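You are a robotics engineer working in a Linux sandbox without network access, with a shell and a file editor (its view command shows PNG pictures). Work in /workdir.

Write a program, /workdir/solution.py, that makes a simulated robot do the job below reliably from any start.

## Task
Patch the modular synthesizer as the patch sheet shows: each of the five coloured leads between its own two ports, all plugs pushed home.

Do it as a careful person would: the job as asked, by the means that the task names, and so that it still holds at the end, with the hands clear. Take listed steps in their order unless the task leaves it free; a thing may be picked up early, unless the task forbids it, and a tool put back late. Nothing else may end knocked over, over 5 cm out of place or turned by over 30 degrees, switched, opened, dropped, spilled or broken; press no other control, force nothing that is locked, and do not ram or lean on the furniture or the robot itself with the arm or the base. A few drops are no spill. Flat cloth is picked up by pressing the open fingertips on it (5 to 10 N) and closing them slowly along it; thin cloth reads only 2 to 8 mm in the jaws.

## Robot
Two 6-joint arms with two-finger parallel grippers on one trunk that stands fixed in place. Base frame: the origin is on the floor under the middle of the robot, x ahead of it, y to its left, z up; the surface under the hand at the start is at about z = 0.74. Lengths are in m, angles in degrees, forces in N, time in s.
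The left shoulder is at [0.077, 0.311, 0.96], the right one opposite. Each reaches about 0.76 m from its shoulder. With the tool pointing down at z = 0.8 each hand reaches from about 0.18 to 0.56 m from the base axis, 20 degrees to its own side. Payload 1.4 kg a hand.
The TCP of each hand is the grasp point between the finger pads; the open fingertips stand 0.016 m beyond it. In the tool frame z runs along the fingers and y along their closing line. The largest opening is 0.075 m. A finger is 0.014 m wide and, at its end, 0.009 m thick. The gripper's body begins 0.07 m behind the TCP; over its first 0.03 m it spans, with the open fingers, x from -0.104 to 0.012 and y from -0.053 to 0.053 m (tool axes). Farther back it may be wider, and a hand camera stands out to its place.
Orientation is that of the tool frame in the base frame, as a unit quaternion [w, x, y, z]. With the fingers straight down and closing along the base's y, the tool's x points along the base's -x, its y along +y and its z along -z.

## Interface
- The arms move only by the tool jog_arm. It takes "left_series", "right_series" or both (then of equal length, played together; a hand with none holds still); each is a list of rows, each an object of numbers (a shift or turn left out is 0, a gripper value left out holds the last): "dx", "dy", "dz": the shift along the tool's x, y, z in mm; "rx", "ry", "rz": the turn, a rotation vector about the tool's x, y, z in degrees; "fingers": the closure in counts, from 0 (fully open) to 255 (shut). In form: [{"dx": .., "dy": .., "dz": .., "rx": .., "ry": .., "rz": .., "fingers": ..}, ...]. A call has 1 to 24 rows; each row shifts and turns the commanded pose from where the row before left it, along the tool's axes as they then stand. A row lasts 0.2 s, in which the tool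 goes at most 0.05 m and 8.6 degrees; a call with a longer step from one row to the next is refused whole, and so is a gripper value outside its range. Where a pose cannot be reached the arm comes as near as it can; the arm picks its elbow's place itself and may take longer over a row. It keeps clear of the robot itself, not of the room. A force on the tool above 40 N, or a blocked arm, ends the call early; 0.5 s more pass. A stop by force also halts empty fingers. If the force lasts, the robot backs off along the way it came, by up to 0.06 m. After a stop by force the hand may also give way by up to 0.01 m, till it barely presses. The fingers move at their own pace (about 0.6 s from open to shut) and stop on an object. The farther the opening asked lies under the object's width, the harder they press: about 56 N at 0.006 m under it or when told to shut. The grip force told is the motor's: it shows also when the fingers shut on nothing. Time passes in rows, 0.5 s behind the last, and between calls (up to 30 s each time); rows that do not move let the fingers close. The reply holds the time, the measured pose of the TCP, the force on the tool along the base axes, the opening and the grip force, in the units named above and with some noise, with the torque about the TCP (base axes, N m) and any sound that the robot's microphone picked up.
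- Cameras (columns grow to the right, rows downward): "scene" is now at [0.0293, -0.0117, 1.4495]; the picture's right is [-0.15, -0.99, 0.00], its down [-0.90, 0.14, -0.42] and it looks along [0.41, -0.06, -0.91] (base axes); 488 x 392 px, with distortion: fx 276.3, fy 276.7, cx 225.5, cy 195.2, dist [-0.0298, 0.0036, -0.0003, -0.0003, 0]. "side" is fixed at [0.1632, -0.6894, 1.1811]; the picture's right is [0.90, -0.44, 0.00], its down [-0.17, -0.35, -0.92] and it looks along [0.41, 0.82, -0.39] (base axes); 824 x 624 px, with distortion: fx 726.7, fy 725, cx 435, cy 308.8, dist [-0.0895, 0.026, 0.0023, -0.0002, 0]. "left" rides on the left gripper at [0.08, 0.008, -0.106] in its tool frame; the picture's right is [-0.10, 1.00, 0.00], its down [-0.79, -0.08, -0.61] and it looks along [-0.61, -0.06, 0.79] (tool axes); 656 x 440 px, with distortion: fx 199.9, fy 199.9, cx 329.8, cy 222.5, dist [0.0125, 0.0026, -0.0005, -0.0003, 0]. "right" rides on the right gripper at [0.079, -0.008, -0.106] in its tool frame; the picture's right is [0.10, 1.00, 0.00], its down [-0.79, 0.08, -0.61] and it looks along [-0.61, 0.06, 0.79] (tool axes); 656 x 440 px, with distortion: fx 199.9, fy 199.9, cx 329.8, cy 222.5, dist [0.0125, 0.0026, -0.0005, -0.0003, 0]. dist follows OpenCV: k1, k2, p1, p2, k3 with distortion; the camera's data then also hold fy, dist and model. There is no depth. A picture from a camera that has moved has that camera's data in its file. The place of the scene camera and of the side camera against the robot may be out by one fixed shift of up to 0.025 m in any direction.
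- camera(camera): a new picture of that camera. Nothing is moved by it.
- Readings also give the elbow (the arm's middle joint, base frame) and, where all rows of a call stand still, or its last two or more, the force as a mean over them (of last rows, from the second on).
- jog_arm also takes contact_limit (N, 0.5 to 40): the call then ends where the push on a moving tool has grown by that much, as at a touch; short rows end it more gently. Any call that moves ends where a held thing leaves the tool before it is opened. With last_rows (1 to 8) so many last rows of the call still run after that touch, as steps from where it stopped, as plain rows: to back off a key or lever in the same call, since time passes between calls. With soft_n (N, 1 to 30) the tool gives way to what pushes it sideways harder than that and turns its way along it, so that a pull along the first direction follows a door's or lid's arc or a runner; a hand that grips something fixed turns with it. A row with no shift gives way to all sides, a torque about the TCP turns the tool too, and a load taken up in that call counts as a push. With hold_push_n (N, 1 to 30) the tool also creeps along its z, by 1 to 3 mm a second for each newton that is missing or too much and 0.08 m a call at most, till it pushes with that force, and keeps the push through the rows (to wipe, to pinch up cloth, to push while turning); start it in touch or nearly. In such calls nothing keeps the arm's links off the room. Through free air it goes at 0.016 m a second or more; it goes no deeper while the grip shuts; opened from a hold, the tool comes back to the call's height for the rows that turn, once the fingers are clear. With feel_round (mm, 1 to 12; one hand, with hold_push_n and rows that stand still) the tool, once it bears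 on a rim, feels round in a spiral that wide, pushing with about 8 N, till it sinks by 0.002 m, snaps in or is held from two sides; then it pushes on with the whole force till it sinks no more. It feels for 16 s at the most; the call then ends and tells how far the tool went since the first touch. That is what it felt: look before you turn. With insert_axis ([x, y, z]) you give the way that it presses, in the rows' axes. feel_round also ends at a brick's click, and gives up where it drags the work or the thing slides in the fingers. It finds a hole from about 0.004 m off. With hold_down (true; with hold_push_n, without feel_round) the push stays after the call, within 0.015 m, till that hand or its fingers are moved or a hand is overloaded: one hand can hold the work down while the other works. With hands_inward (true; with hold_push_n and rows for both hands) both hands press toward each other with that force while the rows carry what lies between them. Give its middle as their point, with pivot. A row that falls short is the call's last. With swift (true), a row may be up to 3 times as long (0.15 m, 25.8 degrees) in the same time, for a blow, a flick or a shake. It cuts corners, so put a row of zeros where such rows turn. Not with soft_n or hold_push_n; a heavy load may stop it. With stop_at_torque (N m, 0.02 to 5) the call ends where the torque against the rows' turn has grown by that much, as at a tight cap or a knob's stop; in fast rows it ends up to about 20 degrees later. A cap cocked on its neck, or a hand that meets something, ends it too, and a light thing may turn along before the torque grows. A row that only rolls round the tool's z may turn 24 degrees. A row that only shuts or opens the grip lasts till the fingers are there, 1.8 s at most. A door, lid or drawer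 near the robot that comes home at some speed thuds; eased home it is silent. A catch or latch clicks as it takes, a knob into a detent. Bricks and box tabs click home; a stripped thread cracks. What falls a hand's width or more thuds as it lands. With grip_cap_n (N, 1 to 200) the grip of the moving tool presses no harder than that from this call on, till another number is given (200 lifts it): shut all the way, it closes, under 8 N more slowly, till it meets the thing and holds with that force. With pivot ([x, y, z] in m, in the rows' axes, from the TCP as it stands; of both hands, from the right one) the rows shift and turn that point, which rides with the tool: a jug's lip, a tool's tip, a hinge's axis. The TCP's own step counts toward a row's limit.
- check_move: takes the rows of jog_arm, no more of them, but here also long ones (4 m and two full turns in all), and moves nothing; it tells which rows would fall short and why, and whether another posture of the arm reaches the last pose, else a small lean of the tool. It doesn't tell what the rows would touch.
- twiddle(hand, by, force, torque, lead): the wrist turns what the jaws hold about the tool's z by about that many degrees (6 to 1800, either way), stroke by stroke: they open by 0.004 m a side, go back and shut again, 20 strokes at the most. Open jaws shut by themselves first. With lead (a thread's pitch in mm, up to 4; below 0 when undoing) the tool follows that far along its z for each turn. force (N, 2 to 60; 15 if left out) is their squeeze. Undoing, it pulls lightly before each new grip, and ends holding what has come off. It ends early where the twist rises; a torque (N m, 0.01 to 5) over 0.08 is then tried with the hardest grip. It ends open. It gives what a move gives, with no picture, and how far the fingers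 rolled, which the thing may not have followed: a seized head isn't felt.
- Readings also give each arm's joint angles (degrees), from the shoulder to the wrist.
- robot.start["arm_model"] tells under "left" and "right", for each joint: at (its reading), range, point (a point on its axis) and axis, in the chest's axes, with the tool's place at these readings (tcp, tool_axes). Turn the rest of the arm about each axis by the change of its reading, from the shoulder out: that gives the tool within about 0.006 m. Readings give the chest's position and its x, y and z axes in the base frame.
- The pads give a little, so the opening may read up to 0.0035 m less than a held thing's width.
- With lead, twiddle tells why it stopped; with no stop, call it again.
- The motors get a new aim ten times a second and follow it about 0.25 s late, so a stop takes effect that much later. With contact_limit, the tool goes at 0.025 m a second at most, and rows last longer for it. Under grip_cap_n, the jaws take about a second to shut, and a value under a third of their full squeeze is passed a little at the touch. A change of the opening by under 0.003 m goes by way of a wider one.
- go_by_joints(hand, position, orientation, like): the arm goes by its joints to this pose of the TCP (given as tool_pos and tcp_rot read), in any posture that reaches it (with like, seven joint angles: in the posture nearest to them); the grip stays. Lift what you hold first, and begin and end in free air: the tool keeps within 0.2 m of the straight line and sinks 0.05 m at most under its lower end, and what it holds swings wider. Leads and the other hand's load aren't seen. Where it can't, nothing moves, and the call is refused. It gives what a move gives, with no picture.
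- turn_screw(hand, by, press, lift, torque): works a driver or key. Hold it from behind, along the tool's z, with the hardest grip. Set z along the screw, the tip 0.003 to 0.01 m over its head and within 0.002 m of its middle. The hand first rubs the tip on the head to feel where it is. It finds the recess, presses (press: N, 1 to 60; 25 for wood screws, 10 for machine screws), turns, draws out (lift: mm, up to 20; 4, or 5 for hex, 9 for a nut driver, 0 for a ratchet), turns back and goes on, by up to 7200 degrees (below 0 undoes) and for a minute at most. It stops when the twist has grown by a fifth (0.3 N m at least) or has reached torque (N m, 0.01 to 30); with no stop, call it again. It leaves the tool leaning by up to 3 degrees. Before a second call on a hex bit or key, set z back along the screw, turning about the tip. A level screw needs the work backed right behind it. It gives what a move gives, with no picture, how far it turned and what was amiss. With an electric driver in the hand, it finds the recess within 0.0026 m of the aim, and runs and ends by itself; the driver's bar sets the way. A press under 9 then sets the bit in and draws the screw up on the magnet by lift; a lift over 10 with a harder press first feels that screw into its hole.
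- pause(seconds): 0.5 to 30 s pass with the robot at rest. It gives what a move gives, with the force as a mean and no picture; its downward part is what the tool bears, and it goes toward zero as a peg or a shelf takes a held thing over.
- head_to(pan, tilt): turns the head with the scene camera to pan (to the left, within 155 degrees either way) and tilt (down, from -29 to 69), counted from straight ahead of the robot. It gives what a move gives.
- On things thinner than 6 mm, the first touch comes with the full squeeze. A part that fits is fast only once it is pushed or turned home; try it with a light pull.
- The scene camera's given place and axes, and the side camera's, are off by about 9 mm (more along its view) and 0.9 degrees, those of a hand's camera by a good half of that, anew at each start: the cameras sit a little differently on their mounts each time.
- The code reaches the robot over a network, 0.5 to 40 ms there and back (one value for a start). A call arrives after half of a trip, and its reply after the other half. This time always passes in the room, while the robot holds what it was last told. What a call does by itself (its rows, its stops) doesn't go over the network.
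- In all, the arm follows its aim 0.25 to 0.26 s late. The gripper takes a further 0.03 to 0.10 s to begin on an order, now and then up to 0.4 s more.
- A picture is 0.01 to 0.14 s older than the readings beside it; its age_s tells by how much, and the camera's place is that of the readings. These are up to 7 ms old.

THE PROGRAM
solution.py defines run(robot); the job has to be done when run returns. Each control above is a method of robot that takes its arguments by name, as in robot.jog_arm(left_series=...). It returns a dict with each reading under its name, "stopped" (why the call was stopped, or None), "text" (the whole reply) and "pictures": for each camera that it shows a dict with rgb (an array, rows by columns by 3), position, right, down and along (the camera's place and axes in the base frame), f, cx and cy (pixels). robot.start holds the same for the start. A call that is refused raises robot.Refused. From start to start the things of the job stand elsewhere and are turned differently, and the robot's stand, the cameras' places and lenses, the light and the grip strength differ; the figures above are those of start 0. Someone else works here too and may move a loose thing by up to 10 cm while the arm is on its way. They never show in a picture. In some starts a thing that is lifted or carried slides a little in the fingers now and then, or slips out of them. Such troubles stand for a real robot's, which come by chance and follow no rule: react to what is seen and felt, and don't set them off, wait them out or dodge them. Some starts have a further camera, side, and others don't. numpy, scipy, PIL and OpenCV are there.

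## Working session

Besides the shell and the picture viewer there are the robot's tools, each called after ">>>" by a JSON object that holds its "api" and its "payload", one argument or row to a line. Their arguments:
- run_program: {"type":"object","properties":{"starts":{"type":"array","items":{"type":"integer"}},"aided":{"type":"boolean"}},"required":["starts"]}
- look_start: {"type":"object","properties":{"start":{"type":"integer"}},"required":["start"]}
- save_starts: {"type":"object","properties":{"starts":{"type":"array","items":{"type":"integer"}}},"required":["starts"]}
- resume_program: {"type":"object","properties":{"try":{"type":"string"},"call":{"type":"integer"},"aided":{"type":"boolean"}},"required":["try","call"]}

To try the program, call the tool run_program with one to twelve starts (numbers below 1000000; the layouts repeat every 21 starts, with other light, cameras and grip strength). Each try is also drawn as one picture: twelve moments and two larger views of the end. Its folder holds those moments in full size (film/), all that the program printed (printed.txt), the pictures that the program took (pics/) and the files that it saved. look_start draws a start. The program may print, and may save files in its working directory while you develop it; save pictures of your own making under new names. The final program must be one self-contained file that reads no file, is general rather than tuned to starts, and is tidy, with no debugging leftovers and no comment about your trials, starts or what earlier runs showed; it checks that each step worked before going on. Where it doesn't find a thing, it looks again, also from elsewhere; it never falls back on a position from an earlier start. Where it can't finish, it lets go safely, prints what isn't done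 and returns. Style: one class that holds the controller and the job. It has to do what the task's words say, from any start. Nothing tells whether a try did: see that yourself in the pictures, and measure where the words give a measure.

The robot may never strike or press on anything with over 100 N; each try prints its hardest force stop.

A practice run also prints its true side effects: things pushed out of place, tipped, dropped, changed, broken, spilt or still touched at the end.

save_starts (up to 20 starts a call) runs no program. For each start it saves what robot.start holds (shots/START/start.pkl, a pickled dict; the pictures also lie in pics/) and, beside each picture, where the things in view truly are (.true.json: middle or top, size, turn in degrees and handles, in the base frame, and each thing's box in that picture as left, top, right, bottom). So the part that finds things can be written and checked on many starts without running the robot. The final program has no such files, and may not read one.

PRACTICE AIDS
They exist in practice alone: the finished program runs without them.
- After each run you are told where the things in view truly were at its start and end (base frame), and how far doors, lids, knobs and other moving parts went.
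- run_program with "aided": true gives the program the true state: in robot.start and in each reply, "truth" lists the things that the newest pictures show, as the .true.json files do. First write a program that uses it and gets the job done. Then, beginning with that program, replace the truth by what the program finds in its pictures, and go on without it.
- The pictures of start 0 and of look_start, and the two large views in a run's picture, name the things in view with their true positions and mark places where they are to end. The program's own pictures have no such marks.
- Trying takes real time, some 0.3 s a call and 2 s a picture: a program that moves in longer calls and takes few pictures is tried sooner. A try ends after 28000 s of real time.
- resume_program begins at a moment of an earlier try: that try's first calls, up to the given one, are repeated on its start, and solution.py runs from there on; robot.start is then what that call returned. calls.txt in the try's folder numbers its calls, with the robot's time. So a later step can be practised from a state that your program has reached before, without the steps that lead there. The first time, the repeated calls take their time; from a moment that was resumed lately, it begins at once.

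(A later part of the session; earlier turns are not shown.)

>>> {"api": "run_program", "payload": {
  "starts": [246,247,248,249,250,252,253,254,255,256],
  "aided": false
}}

```text
start 246: the program ran to its end; ended at 785 s after 451 calls; force stops 0; side effects: none; picture: runs/055_start246/film.png
truly, at the start (base frame, m): red synth lead middle [0.304, -0.126, 0.76]; red plug middle [0.387, -0.083, 0.748], turned -153.0 degrees; red plug middle [0.399, -0.122, 0.746], turned -87.0 degrees; yellow synth lead middle [0.287, 0.127, 0.743]; yellow plug middle [0.368, 0.181, 0.746], turned -69.0 degrees; yellow plug middle [0.383, 0.142, 0.746], turned -69.0 degrees; green synth lead middle [0.234, -0.13, 0.742]; green plug middle [0.33, -0.107, 0.746], turned -88.0 degrees; green plug middle [0.33, -0.149, 0.746], turned -90.0 degrees; blue synth lead middle [0.285, 0.038, 0.743]; blue plug middle [0.369, 0.088, 0.746], turned -71.0 degrees; blue plug middle [0.383, 0.049, 0.746], turned -71.0 degrees; white synth lead middle [0.33, -0.031, 0.743]; white plug middle [0.421, 0.003, 0.746], turned -81.0 degrees; white plug middle [0.428, -0.037, 0.746], turned -81.0 degrees; low block middle [0.305, 0.318, 0.755], turned -94.0 degrees
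truly, at the end (base frame, m): red synth lead middle [0.59, 0.132, 0.853]; red plug middle [0.54, 0.149, 0.802], turned -126.0 degrees; red plug middle [0.54, 0.101, 0.802], turned 13.0 degrees; yellow synth lead middle [0.523, 0.029, 0.848]; yellow plug middle [0.496, 0.101, 0.802], turned 98.0 degrees; yellow plug middle [0.497, 0.005, 0.802], turned 30.0 degrees; green synth lead middle [0.581, 0.028, 0.881]; green plug middle [0.541, 0.005, 0.802], turned 101.0 degrees; green plug middle [0.54, 0.053, 0.802], turned 149.0 degrees; blue synth lead middle [0.524, -0.112, 0.85]; blue plug middle [0.497, -0.043, 0.802], turned 109.0 degrees; blue plug middle [0.498, -0.139, 0.802], turned 29.0 degrees; white synth lead middle [0.557, -0.093, 0.825]; white plug middle [0.497, -0.091, 0.802], turned 168.0 degrees; white plug middle [0.542, -0.139, 0.802], turned 94.0 degrees; short block middle [0.385, 0.318, 0.767], turned -86.0 degrees
truly, parts that move: brown mailer left inner wall turns from 90 (shut) to 0 (open) degrees: -0 at the start, -0 to -0 on the way, -0 at the end
All five leads are patched.

start 247: the program ran to its end; ended at 777 s after 426 calls; force stops 0; side effects: none; picture: runs/055_start247/film.png
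truly, at the start (base frame, m): red synth lead middle [0.32, -0.117, 0.743]; red plug middle [0.408, -0.077, 0.746], turned -78.0 degrees; red plug middle [0.417, -0.118, 0.746], turned -78.0 degrees; yellow synth lead middle [0.301, 0.229, 0.743]; yellow plug middle [0.398, 0.216, 0.746], turned -110.0 degrees; yellow plug middle [0.384, 0.176, 0.746], turned -110.0 degrees; green synth lead middle [0.425, -0.264, 0.743]; green plug middle [0.515, -0.224, 0.746], turned -79.0 degrees; green plug middle [0.523, -0.265, 0.746], turned -79.0 degrees; blue synth lead middle [0.306, 0.053, 0.744]; blue plug middle [0.385, 0.108, 0.746], turned -66.0 degrees; blue plug middle [0.397, 0.087, 0.746], turned -60.0 degrees; white synth lead middle [0.293, 0.012, 0.744]; white plug middle [0.388, 0.005, 0.746], turned -108.0 degrees; white plug middle [0.381, -0.035, 0.746], turned -107.0 degrees; low block middle [0.305, 0.318, 0.755], turned -94.0 degrees
truly, at the end (base frame, m): red synth lead middle [0.581, 0.117, 0.824]; red plug middle [0.537, 0.142, 0.802], turned 146.0 degrees; red plug middle [0.539, 0.094, 0.802], turned 76.0 degrees; yellow synth lead middle [0.522, 0.051, 0.889]; yellow plug middle [0.5, -0.004, 0.802], turned 30.0 degrees; yellow plug middle [0.495, 0.092, 0.802], turned 107.0 degrees; green synth lead middle [0.578, 0.013, 0.822]; green plug middle [0.541, 0.046, 0.802], turned 145.0 degrees; green plug middle [0.544, -0.002, 0.802], turned 119.0 degrees; blue synth lead middle [0.538, -0.095, 0.884]; blue plug middle [0.506, -0.148, 0.802], turned 29.0 degrees; blue plug middle [0.502, -0.052, 0.802], turned 81.0 degrees; white synth lead middle [0.564, -0.099, 0.825]; white plug middle [0.504, -0.1, 0.802], turned 171.0 degrees; white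 plug middle [0.55, -0.146, 0.802], turned 91.0 degrees; short block middle [0.385, 0.318, 0.767], turned -86.0 degrees
truly, parts that move: brown mailer left inner wall turns from 90 (shut) to 0 (open) degrees: -0 at the start, -0 to -0 on the way, -0 at the end
All five leads are patched.

start 248: the program ran to its end; ended at 927 s after 516 calls; force stops 0; side effects: none; picture: runs/055_start248/film.png
truly, at the start (base frame, m): red synth lead middle [0.304, -0.127, 0.743]; red plug middle [0.384, -0.071, 0.746], turned -68.0 degrees; red plug middle [0.4, -0.11, 0.746], turned -68.0 degrees; yellow synth lead middle [0.447, 0.268, 0.743]; yellow plug middle [0.545, 0.247, 0.746], turned -126.0 degrees; yellow plug middle [0.521, 0.213, 0.746], turned -126.0 degrees; green synth lead middle [0.388, -0.223, 0.743]; green plug middle [0.483, -0.247, 0.746], turned -117.0 degrees; green plug middle [0.464, -0.284, 0.746], turned -117.0 degrees; blue synth lead middle [0.296, 0.074, 0.744]; blue plug middle [0.396, 0.093, 0.746], turned -89.0 degrees; blue plug middle [0.387, 0.043, 0.746], turned -96.0 degrees; white synth lead middle [0.278, 0.041, 0.743]; white plug middle [0.363, 0.017, 0.746], turned -124.0 degrees; white plug middle [0.366, -0.013, 0.746], turned -112.0 degrees; brown mailer left front ear middle [0.304, -0.468, 0.741], turned to -0.0 degrees (shut 90.0, open 0.0)
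truly, at the end (base frame, m): red synth lead middle [0.566, 0.096, 0.825]; red plug middle [0.541, 0.138, 0.802], turned 126.0 degrees; red plug middle [0.541, 0.09, 0.802], turned 119.0 degrees; yellow synth lead middle [0.545, 0.049, 0.862]; yellow plug middle [0.498, -0.007, 0.802], turned 151.0 degrees; yellow plug middle [0.497, 0.089, 0.802], turned 9.0 degrees; green synth lead middle [0.581, 0.012, 0.822]; green plug middle [0.542, 0.042, 0.801], turned 148.0 degrees; green plug middle [0.542, -0.006, 0.802], turned 108.0 degrees; blue synth lead middle [0.538, -0.102, 0.878]; blue plug middle [0.499, -0.055, 0.802], turned -58.0 degrees; blue plug middle [0.499, -0.151, 0.802], turned -103.0 degrees; white synth lead middle [0.557, -0.105, 0.824]; white plug middle [0.499, -0.103, 0.802], turned 160.0 degrees; white plug middle [0.543, -0.15, 0.802], turned 114.0 degrees; short block middle [0.385, 0.318, 0.767], turned -86.0 degrees
truly, parts that move: brown mailer left front ear turns from 90 (shut) to 0 (open) degrees: -0 at the start, -0 to -0 on the way, -0 at the end; brown mailer left inner wall turns from 90 (shut) to 0 (open) degrees: -0 at the start, -0 to -0 on the way, -0 at the end
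Setback: the dangling blue plug was not caught.
All five leads are patched.

start 249: the program ran to its end; ended at 848 s after 464 calls; force stops 0; side effects: none; picture: runs/055_start249/film.png
truly, at the start (base frame, m): red synth lead middle [0.319, -0.106, 0.744]; red plug middle [0.41, -0.072, 0.746], turned -81.0 degrees; red plug middle [0.416, -0.113, 0.746], turned -84.0 degrees; yellow synth lead middle [0.32, 0.139, 0.743]; yellow plug middle [0.408, 0.181, 0.746], turned -77.0 degrees; yellow plug middle [0.417, 0.14, 0.746], turned -77.0 degrees; green synth lead middle [0.306, -0.158, 0.744]; green plug middle [0.403, -0.166, 0.746], turned -108.0 degrees; green plug middle [0.393, -0.205, 0.746], turned -107.0 degrees; blue synth lead middle [0.314, 0.03, 0.744]; blue plug middle [0.399, 0.087, 0.746], turned -66.0 degrees; blue plug middle [0.403, 0.052, 0.746], turned -60.0 degrees; white synth lead middle [0.295, -0.027, 0.744]; white plug middle [0.386, -0.005, 0.746], turned -91.0 degrees; white plug middle [0.395, -0.038, 0.746], turned -86.0 degrees; low block middle [0.305, 0.395, 0.755], turned -86.0 degrees
truly, at the end (base frame, m): red synth lead middle [0.578, 0.094, 0.822]; red plug middle [0.537, 0.121, 0.802], turned 145.0 degrees; red plug middle [0.537, 0.073, 0.802], turned 79.0 degrees; yellow synth lead middle [0.519, 0.003, 0.848]; yellow plug middle [0.493, 0.073, 0.802], turned 104.0 degrees; yellow plug middle [0.494, -0.023, 0.802], turned 30.0 degrees; green synth lead middle [0.588, 0.009, 0.856]; green plug middle [0.538, 0.026, 0.802], turned -122.0 degrees; green plug middle [0.538, -0.023, 0.802], turned 9.0 degrees; blue synth lead middle [0.539, -0.113, 0.852]; blue plug middle [0.495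, -0.167, 0.801], turned -82.0 degrees; blue plug middle [0.494, -0.071, 0.802], turned 37.0 degrees; white synth lead middle [0.561, -0.114, 0.859]; white plug middle [0.539, -0.167, 0.802], turned 120.0 degrees; white plug middle [0.494, -0.119, 0.802], turned 170.0 degrees; short block middle [0.385, 0.318, 0.767], turned -86.0 degrees
truly, parts that move: brown mailer left inner wall turns from 90 (shut) to 0 (open) degrees: -0 at the start, -0 to -0 on the way, -0 at the end
Setback: the right hand lost its plug.
All five leads are patched.

start 250: the program ran to its end; ended at 785 s after 440 calls; force stops 0; side effects: none; picture: runs/055_start250/film.png
truly, at the start (base frame, m): red synth lead middle [0.306, -0.167, 0.744]; red plug middle [0.396, -0.17, 0.746], turned -107.0 degrees; red plug middle [0.4, -0.208, 0.746], turned -104.0 degrees; yellow synth lead middle [0.333, 0.054, 0.743]; yellow plug middle [0.427, 0.078, 0.746], turned -88.0 degrees; yellow plug middle [0.429, 0.036, 0.746], turned -88.0 degrees; green synth lead middle [0.432, -0.356, 0.743]; green plug middle [0.524, -0.322, 0.746], turned -82.0 degrees; green plug middle [0.53, -0.364, 0.746], turned -82.0 degrees; blue synth lead middle [0.345, -0.05, 0.743]; blue plug middle [0.434, -0.011, 0.746], turned -78.0 degrees; blue plug middle [0.443, -0.052, 0.746], turned -79.0 degrees; white synth lead middle [0.323, -0.115, 0.744]; white plug middle [0.425, -0.092, 0.746], turned -87.0 degrees; white plug middle [0.412, -0.133, 0.746], turned -86.0 degrees; low block middle [0.305, 0.295, 0.755], turned -86.0 degrees
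truly, at the end (base frame, m): red synth lead middle [0.601, 0.019, 0.822]; red plug middle [0.558, 0.044, 0.802], turned 146.0 degrees; red plug middle [0.558, -0.004, 0.802], turned 79.0 degrees; yellow synth lead middle [0.541, -0.047, 0.888]; yellow plug middle [0.515, -0.101, 0.802], turned 32.0 degrees; yellow plug middle [0.514, -0.004, 0.802], turned 97.0 degrees; green synth lead middle [0.599, -0.081, 0.823]; green plug middle [0.559, -0.052, 0.802], turned 148.0 degrees; green plug middle [0.559, -0.1, 0.802], turned 98.0 degrees; blue synth lead middle [0.555, -0.192, 0.877]; blue plug middle [0.515, -0.244, 0.802], turned 120.0 degrees; blue plug middle [0.514, -0.148, 0.802], turned 167.0 degrees; white synth lead middle [0.575, -0.2, 0.825]; white plug middle [0.515, -0.197, 0.802], turned 163.0 degrees; white plug middle [0.559, -0.244, 0.802], turned 80.0 degrees; short block middle [0.385, 0.295, 0.767], turned -97.0 degrees
truly, parts that move: brown mailer left inner wall turns from 90 (shut) to 0 (open) degrees: -0 at the start, -0 to -0 on the way, -0 at the end
All five leads are patched.

start 252: the program ran to its end; ended at 922 s after 562 calls; force stops 0; side effects: none; picture: runs/055_start252/film.png
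truly, at the start (base frame, m): red synth lead middle [0.291, -0.078, 0.744]; red plug middle [0.389, -0.08, 0.746], turned -101.0 degrees; red plug middle [0.374, -0.133, 0.746], turned -112.0 degrees; yellow synth lead middle [0.287, 0.204, 0.743]; yellow plug middle [0.384, 0.219, 0.746], turned -94.0 degrees; yellow plug middle [0.381, 0.177, 0.746], turned -94.0 degrees; green synth lead middle [0.431, -0.277, 0.743]; green plug middle [0.517, -0.23, 0.746], turned -74.0 degrees; green plug middle [0.529, -0.27, 0.746], turned -74.0 degrees; blue synth lead middle [0.294, 0.107, 0.743]; blue plug middle [0.391, 0.108, 0.746], turned -101.0 degrees; blue plug middle [0.383, 0.067, 0.746], turned -101.0 degrees; white synth lead middle [0.316, -0.049, 0.743]; white plug middle [0.39, 0.016, 0.746], turned -62.0 degrees; white plug middle [0.411, -0.021, 0.746], turned -61.0 degrees; low block middle [0.305, 0.318, 0.755], turned -94.0 degrees
truly, at the end (base frame, m): red synth lead middle [0.581, 0.132, 0.821]; red plug middle [0.548, 0.166, 0.802], turned 150.0 degrees; red plug middle [0.547, 0.118, 0.802], turned 123.0 degrees; yellow synth lead middle [0.524, 0.077, 0.89]; yellow plug middle [0.501, 0.023, 0.802], turned 30.0 degrees; yellow plug middle [0.503, 0.119, 0.802], turned 100.0 degrees; green synth lead middle [0.583, 0.041, 0.825]; green plug middle [0.546, 0.07, 0.802], turned 149.0 degrees; green plug middle [0.545, 0.022, 0.802], turned 103.0 degrees; blue synth lead middle [0.524, -0.094, 0.845]; blue plug middle [0.499, -0.025, 0.802], turned 95.0 degrees; blue plug middle [0.497, -0.12, 0.802], turned 33.0 degrees; white synth lead middle [0.557, -0.076, 0.824]; white plug middle [0.498, -0.072, 0.802], turned 167.0 degrees; white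 plug middle [0.541, -0.122, 0.803], turned 104.0 degrees; short block middle [0.385, 0.318, 0.767], turned -86.0 degrees
truly, parts that move: brown mailer left inner wall turns from 90 (shut) to 0 (open) degrees: -0 at the start, -0 to -0 on the way, -0 at the end
All five leads are patched.

start 253: the program ran to its end; ended at 842 s after 478 calls; force stops 0; side effects: none; picture: runs/055_start253/film.png
truly, at the start (base frame, m): red synth lead middle [0.304, -0.059, 0.743]; red plug middle [0.4, -0.043, 0.746], turned -93.0 degrees; red plug middle [0.398, -0.085, 0.746], turned -93.0 degrees; yellow synth lead middle [0.39, 0.304, 0.743]; yellow plug middle [0.488, 0.304, 0.746], turned -103.0 degrees; yellow plug middle [0.479, 0.263, 0.746], turned -103.0 degrees; green synth lead middle [0.453, -0.21, 0.743]; green plug middle [0.551, -0.203, 0.746], turned -98.0 degrees; green plug middle [0.545, -0.245, 0.746], turned -98.0 degrees; blue synth lead middle [0.302, 0.119, 0.743]; blue plug middle [0.395, 0.149, 0.746], turned -84.0 degrees; blue plug middle [0.399, 0.108, 0.746], turned -84.0 degrees; white synth lead middle [0.279, 0.039, 0.743]; white plug middle [0.371, 0.073, 0.746], turned -82.0 degrees; white plug middle [0.377, 0.031, 0.746], turned -82.0 degrees; brown mailer left front ear middle [0.304, -0.418, 0.741], turned to -0.0 degrees (shut 90.0, open 0.0)
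truly, at the end (base frame, m): red synth lead middle [0.576, 0.16, 0.821]; red plug middle [0.538, 0.192, 0.802], turned 150.0 degrees; red plug middle [0.542, 0.144, 0.802], turned 119.0 degrees; yellow synth lead middle [0.502, 0.105, 0.892]; yellow plug middle [0.504, 0.045, 0.802], turned -56.0 degrees; yellow plug middle [0.498, 0.141, 0.802], turned -179.0 degrees; green synth lead middle [0.591, 0.076, 0.875]; green plug middle [0.548, 0.048, 0.802], turned 122.0 degrees; green plug middle [0.545, 0.096, 0.802], turned 149.0 degrees; blue synth lead middle [0.539, -0.073, 0.85]; blue plug middle [0.507, -0.003, 0.802], turned 99.0 degrees; blue plug middle [0.514, -0.099, 0.802], turned 29.0 degrees; white synth lead middle [0.573, -0.051, 0.825]; white plug middle [0.511, -0.051, 0.802], turned 111.0 degrees; white plug middle [0.558, -0.096, 0.802], turned 32.0 degrees; short block middle [0.385, 0.368, 0.767], turned -86.0 degrees
truly, parts that move: brown mailer left front ear turns from 90 (shut) to 0 (open) degrees: -0 at the start, -0 to -0 on the way, -0 at the end; brown mailer left inner wall turns from 90 (shut) to 0 (open) degrees: -0 at the start, -0 to -0 on the way, -0 at the end
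All five leads are patched.

start 254: the program ran to its end; ended at 784 s after 427 calls; force stops 0; side effects: none; picture: runs/055_start254/film.png
truly, at the start (base frame, m): red synth lead middle [0.302, -0.151, 0.743]; red plug middle [0.373, -0.084, 0.746], turned -59.0 degrees; red plug middle [0.394, -0.12, 0.746], turned -60.0 degrees; yellow synth lead middle [0.276, 0.211, 0.743]; yellow plug middle [0.372, 0.197, 0.746], turned -110.0 degrees; yellow plug middle [0.357, 0.158, 0.746], turned -110.0 degrees; green synth lead middle [0.297, -0.218, 0.744]; green plug middle [0.394, -0.208, 0.746], turned -95.0 degrees; green plug middle [0.391, -0.245, 0.746], turned -96.0 degrees; blue synth lead middle [0.284, 0.065, 0.743]; blue plug middle [0.38, 0.083, 0.746], turned -91.0 degrees; blue plug middle [0.379, 0.041, 0.746], turned -91.0 degrees; white synth lead middle [0.306, -0.021, 0.743]; white plug middle [0.401, 0.003, 0.746], turned -88.0 degrees; white plug middle [0.402, -0.039, 0.746], turned -88.0 degrees; low block middle [0.305, 0.318, 0.755], turned -94.0 degrees
truly, at the end (base frame, m): red synth lead middle [0.576, 0.065, 0.822]; red plug middle [0.537, 0.094, 0.802], turned 145.0 degrees; red plug middle [0.54, 0.047, 0.802], turned 107.0 degrees; yellow synth lead middle [0.525, 0.002, 0.888]; yellow plug middle [0.502, -0.052, 0.802], turned 31.0 degrees; yellow plug middle [0.496, 0.044, 0.802], turned 101.0 degrees; green synth lead middle [0.59, -0.025, 0.827]; green plug middle [0.543, -0.001, 0.802], turned 149.0 degrees; green plug middle [0.546, -0.049, 0.802], turned 77.0 degrees; blue synth lead middle [0.533, -0.168, 0.845]; blue plug middle [0.505, -0.1, 0.802], turned 81.0 degrees; blue plug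 middle [0.511, -0.196, 0.802], turned 34.0 degrees; white synth lead middle [0.568, -0.146, 0.824]; white plug middle [0.508, -0.148, 0.801], turned 169.0 degrees; white plug middle [0.555, -0.193, 0.802], turned 104.0 degrees; short block middle [0.385, 0.318, 0.767], turned -86.0 degrees
truly, parts that move: brown mailer left inner wall turns from 90 (shut) to 0 (open) degrees: -0 at the start, -0 to -0 on the way, -0 at the end; brown mailer left lid wing turns from 90 (shut) to 0 (open) degrees: 0 at the start, 0 to 0 on the way, 0 at the end
All five leads are patched.

start 255: the program ran to its end; ended at 791 s after 465 calls; force stops 0; side effects: none; picture: runs/055_start255/film.png
truly, at the start (base frame, m): red synth lead middle [0.306, 0.024, 0.743]; red plug middle [0.402, 0.037, 0.746], turned -95.0 degrees; red plug middle [0.399, -0.005, 0.746], turned -95.0 degrees; yellow synth lead middle [0.297, 0.285, 0.743]; yellow plug middle [0.387, 0.323, 0.746], turned -79.0 degrees; yellow plug middle [0.395, 0.282, 0.746], turned -79.0 degrees; green synth lead middle [0.308, -0.074, 0.743]; green plug middle [0.406, -0.082, 0.746], turned -107.0 degrees; green plug middle [0.393, -0.122, 0.746], turned -107.0 degrees; blue synth lead middle [0.306, 0.188, 0.743]; blue plug middle [0.402, 0.207, 0.746], turned -91.0 degrees; blue plug middle [0.401, 0.165, 0.746], turned -91.0 degrees; white synth lead middle [0.297, 0.093, 0.743]; white plug middle [0.393, 0.115, 0.746], turned -89.0 degrees; white plug middle [0.393, 0.073, 0.746], turned -89.0 degrees; brown mailer left front ear middle [0.304, -0.368, 0.741], turned to -0.0 degrees (shut 90.0, open 0.0)
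truly, at the end (base frame, m): red synth lead middle [0.581, 0.173, 0.823]; red plug middle [0.539, 0.2, 0.802], turned 73.0 degrees; red plug middle [0.54, 0.152, 0.802], turned 29.0 degrees; yellow synth lead middle [0.521, 0.109, 0.89]; yellow plug middle [0.5, 0.054, 0.802], turned 28.0 degrees; yellow plug middle [0.497, 0.15, 0.803], turned 108.0 degrees; green synth lead middle [0.585, 0.077, 0.823]; green plug middle [0.542, 0.104, 0.802], turned 148.0 degrees; green plug middle [0.544, 0.056, 0.802], turned 91.0 degrees; blue synth lead middle [0.535, -0.037, 0.886]; blue plug middle [0.506, -0.09, 0.802], turned 28.0 degrees; blue plug middle [0.502, 0.006, 0.802], turned 82.0 degrees; white synth lead middle [0.565, -0.049, 0.824]; white plug middle [0.504, -0.042, 0.802], turned 92.0 degrees; white plug middle [0.55, -0.088, 0.802], turned 29.0 degrees; brown mailer left inner wall middle [0.385, -0.289, 0.741], turned to -0.0 degrees (shut 90.0, open 0.0)
truly, parts that move: brown mailer left front ear turns from 90 (shut) to 0 (open) degrees: -0 at the start, -0 to -0 on the way, -0 at the end; brown mailer left inner wall turns from 90 (shut) to 0 (open) degrees: -0 at the start, -0 to -0 on the way, -0 at the end; brown mailer left back ear turns from 90 (shut) to 0 (open) degrees: 0 at the start, 0 to 0 on the way, 0 at the end
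All five leads are patched.

start 256: the program ran to its end; ended at 796 s after 467 calls; force stops 0; side effects: none; picture: runs/055_start256/film.png
truly, at the start (base frame, m): red synth lead middle [0.288, -0.089, 0.743]; red plug middle [0.383, -0.069, 0.746], turned -91.0 degrees; red plug middle [0.383, -0.111, 0.746], turned -91.0 degrees; yellow synth lead middle [0.443, 0.225, 0.743]; yellow plug middle [0.541, 0.229, 0.746], turned -100.0 degrees; yellow plug middle [0.534, 0.188, 0.746], turned -100.0 degrees; green synth lead middle [0.291, -0.232, 0.743]; green plug middle [0.365, -0.167, 0.746], turned -61.0 degrees; green plug middle [0.385, -0.204, 0.746], turned -61.0 degrees; blue synth lead middle [0.288, 0.075, 0.743]; blue plug middle [0.375, 0.119, 0.746], turned -75.0 degrees; blue plug middle [0.386, 0.079, 0.746], turned -75.0 degrees; white synth lead middle [0.316, -0.009, 0.743]; white plug middle [0.409, 0.024, 0.746], turned -83.0 degrees; white plug middle [0.414, -0.018, 0.746], turned -83.0 degrees; low block middle [0.305, 0.395, 0.755], turned -86.0 degrees
truly, at the end (base frame, m): red synth lead middle [0.576, 0.068, 0.822]; red plug middle [0.536, 0.097, 0.802], turned 145.0 degrees; red plug middle [0.538, 0.049, 0.802], turned 100.0 degrees; yellow synth lead middle [0.522, 0.006, 0.888]; yellow plug middle [0.497, -0.048, 0.802], turned 30.0 degrees; yellow plug middle [0.494, 0.048, 0.802], turned 96.0 degrees; green synth lead middle [0.579, -0.029, 0.824]; green plug middle [0.54, 0.002, 0.801], turned 144.0 degrees; green plug middle [0.542, -0.046, 0.802], turned 101.0 degrees; blue synth lead middle [0.531, -0.168, 0.848]; blue plug middle [0.5, -0.096, 0.802], turned 92.0 degrees; blue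 plug middle [0.503, -0.192, 0.802], turned 31.0 degrees; white synth lead middle [0.561, -0.149, 0.824]; white plug middle [0.501, -0.144, 0.802], turned 96.0 degrees; white plug middle [0.547, -0.19, 0.802], turned 33.0 degrees; short block middle [0.385, 0.318, 0.767], turned -86.0 degrees
truly, parts that move: brown mailer left inner wall turns from 90 (shut) to 0 (open) degrees: -0 at the start, -0 to -0 on the way, -0 at the end; brown mailer left back ear turns from 90 (shut) to 0 (open) degrees: 0 at the start, 0 to 0 on the way, 0 at the end
All five leads are patched.
```

```bash
cd /workdir && cmp solution.py final_053.py && cmp solution.py runs/055_start256/solution.py && cmp solution.py runs/054_start230/solution.py && echo "solution.py is the tested file"; grep -H Setback runs/05[45]_start*/printed.txt; grep -n "open(\|truth\|imwrite\|pickle\|import " solution.py; grep -c "^class" solution.py
```

```text
solution.py is the tested file
runs/054_start243/printed.txt:Setback: the blue plug did not find AMPLIFIER IN.
runs/055_start248/printed.txt:Setback: the dangling blue plug was not caught.
runs/055_start249/printed.txt:Setback: the right hand lost its plug.
7:from collections import Counter
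8:from itertools import combinations, compress, islice, product
9:from types import SimpleNamespace
11:import cv2
12:import numpy as np
13:from scipy.optimize import least_squares
14:from scipy.spatial.transform import Rotation
2
```

View /workdir/runs/055_start249/film.png

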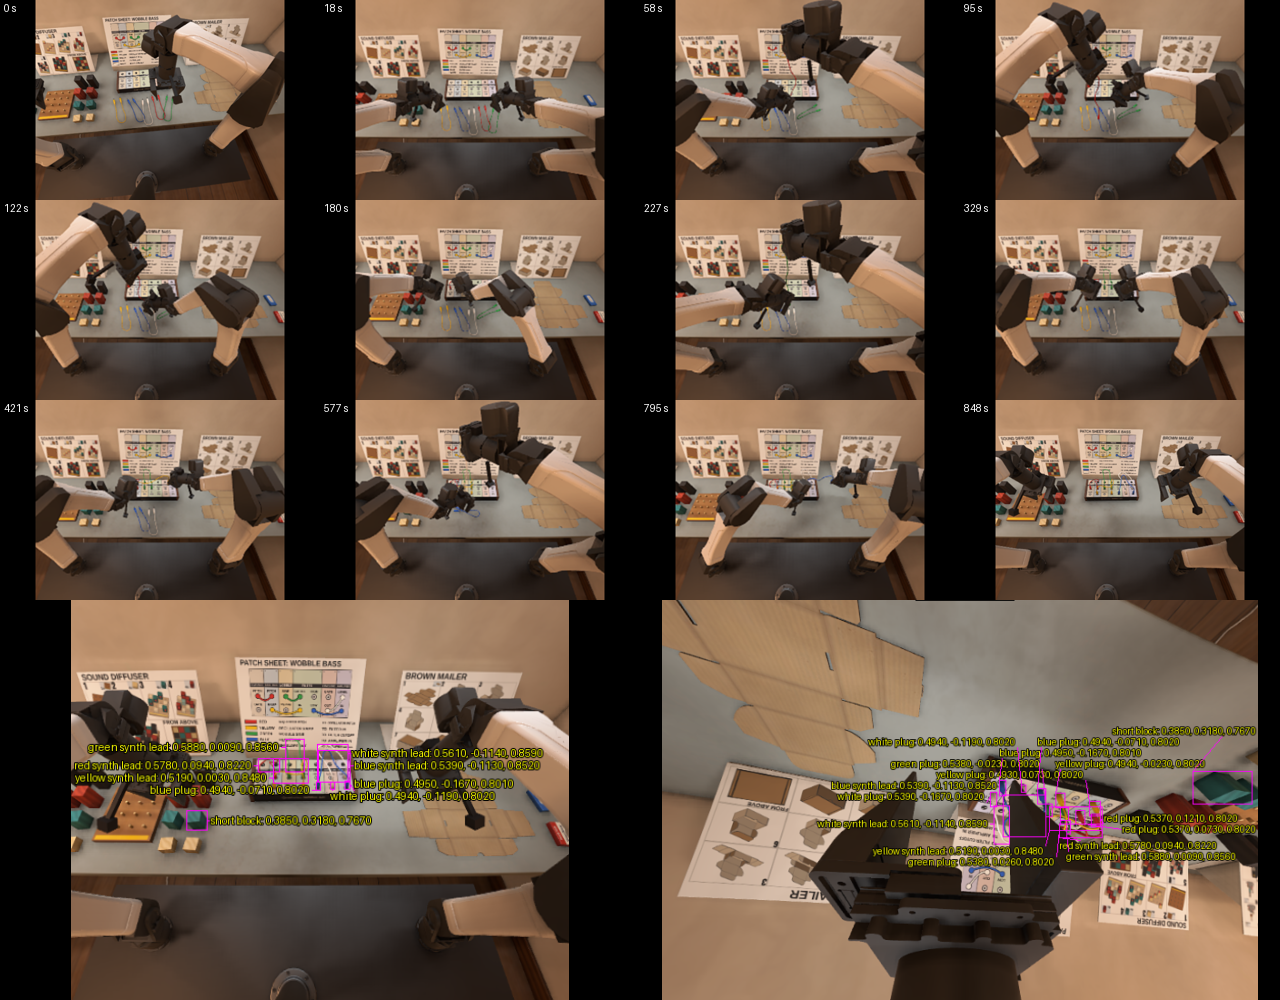

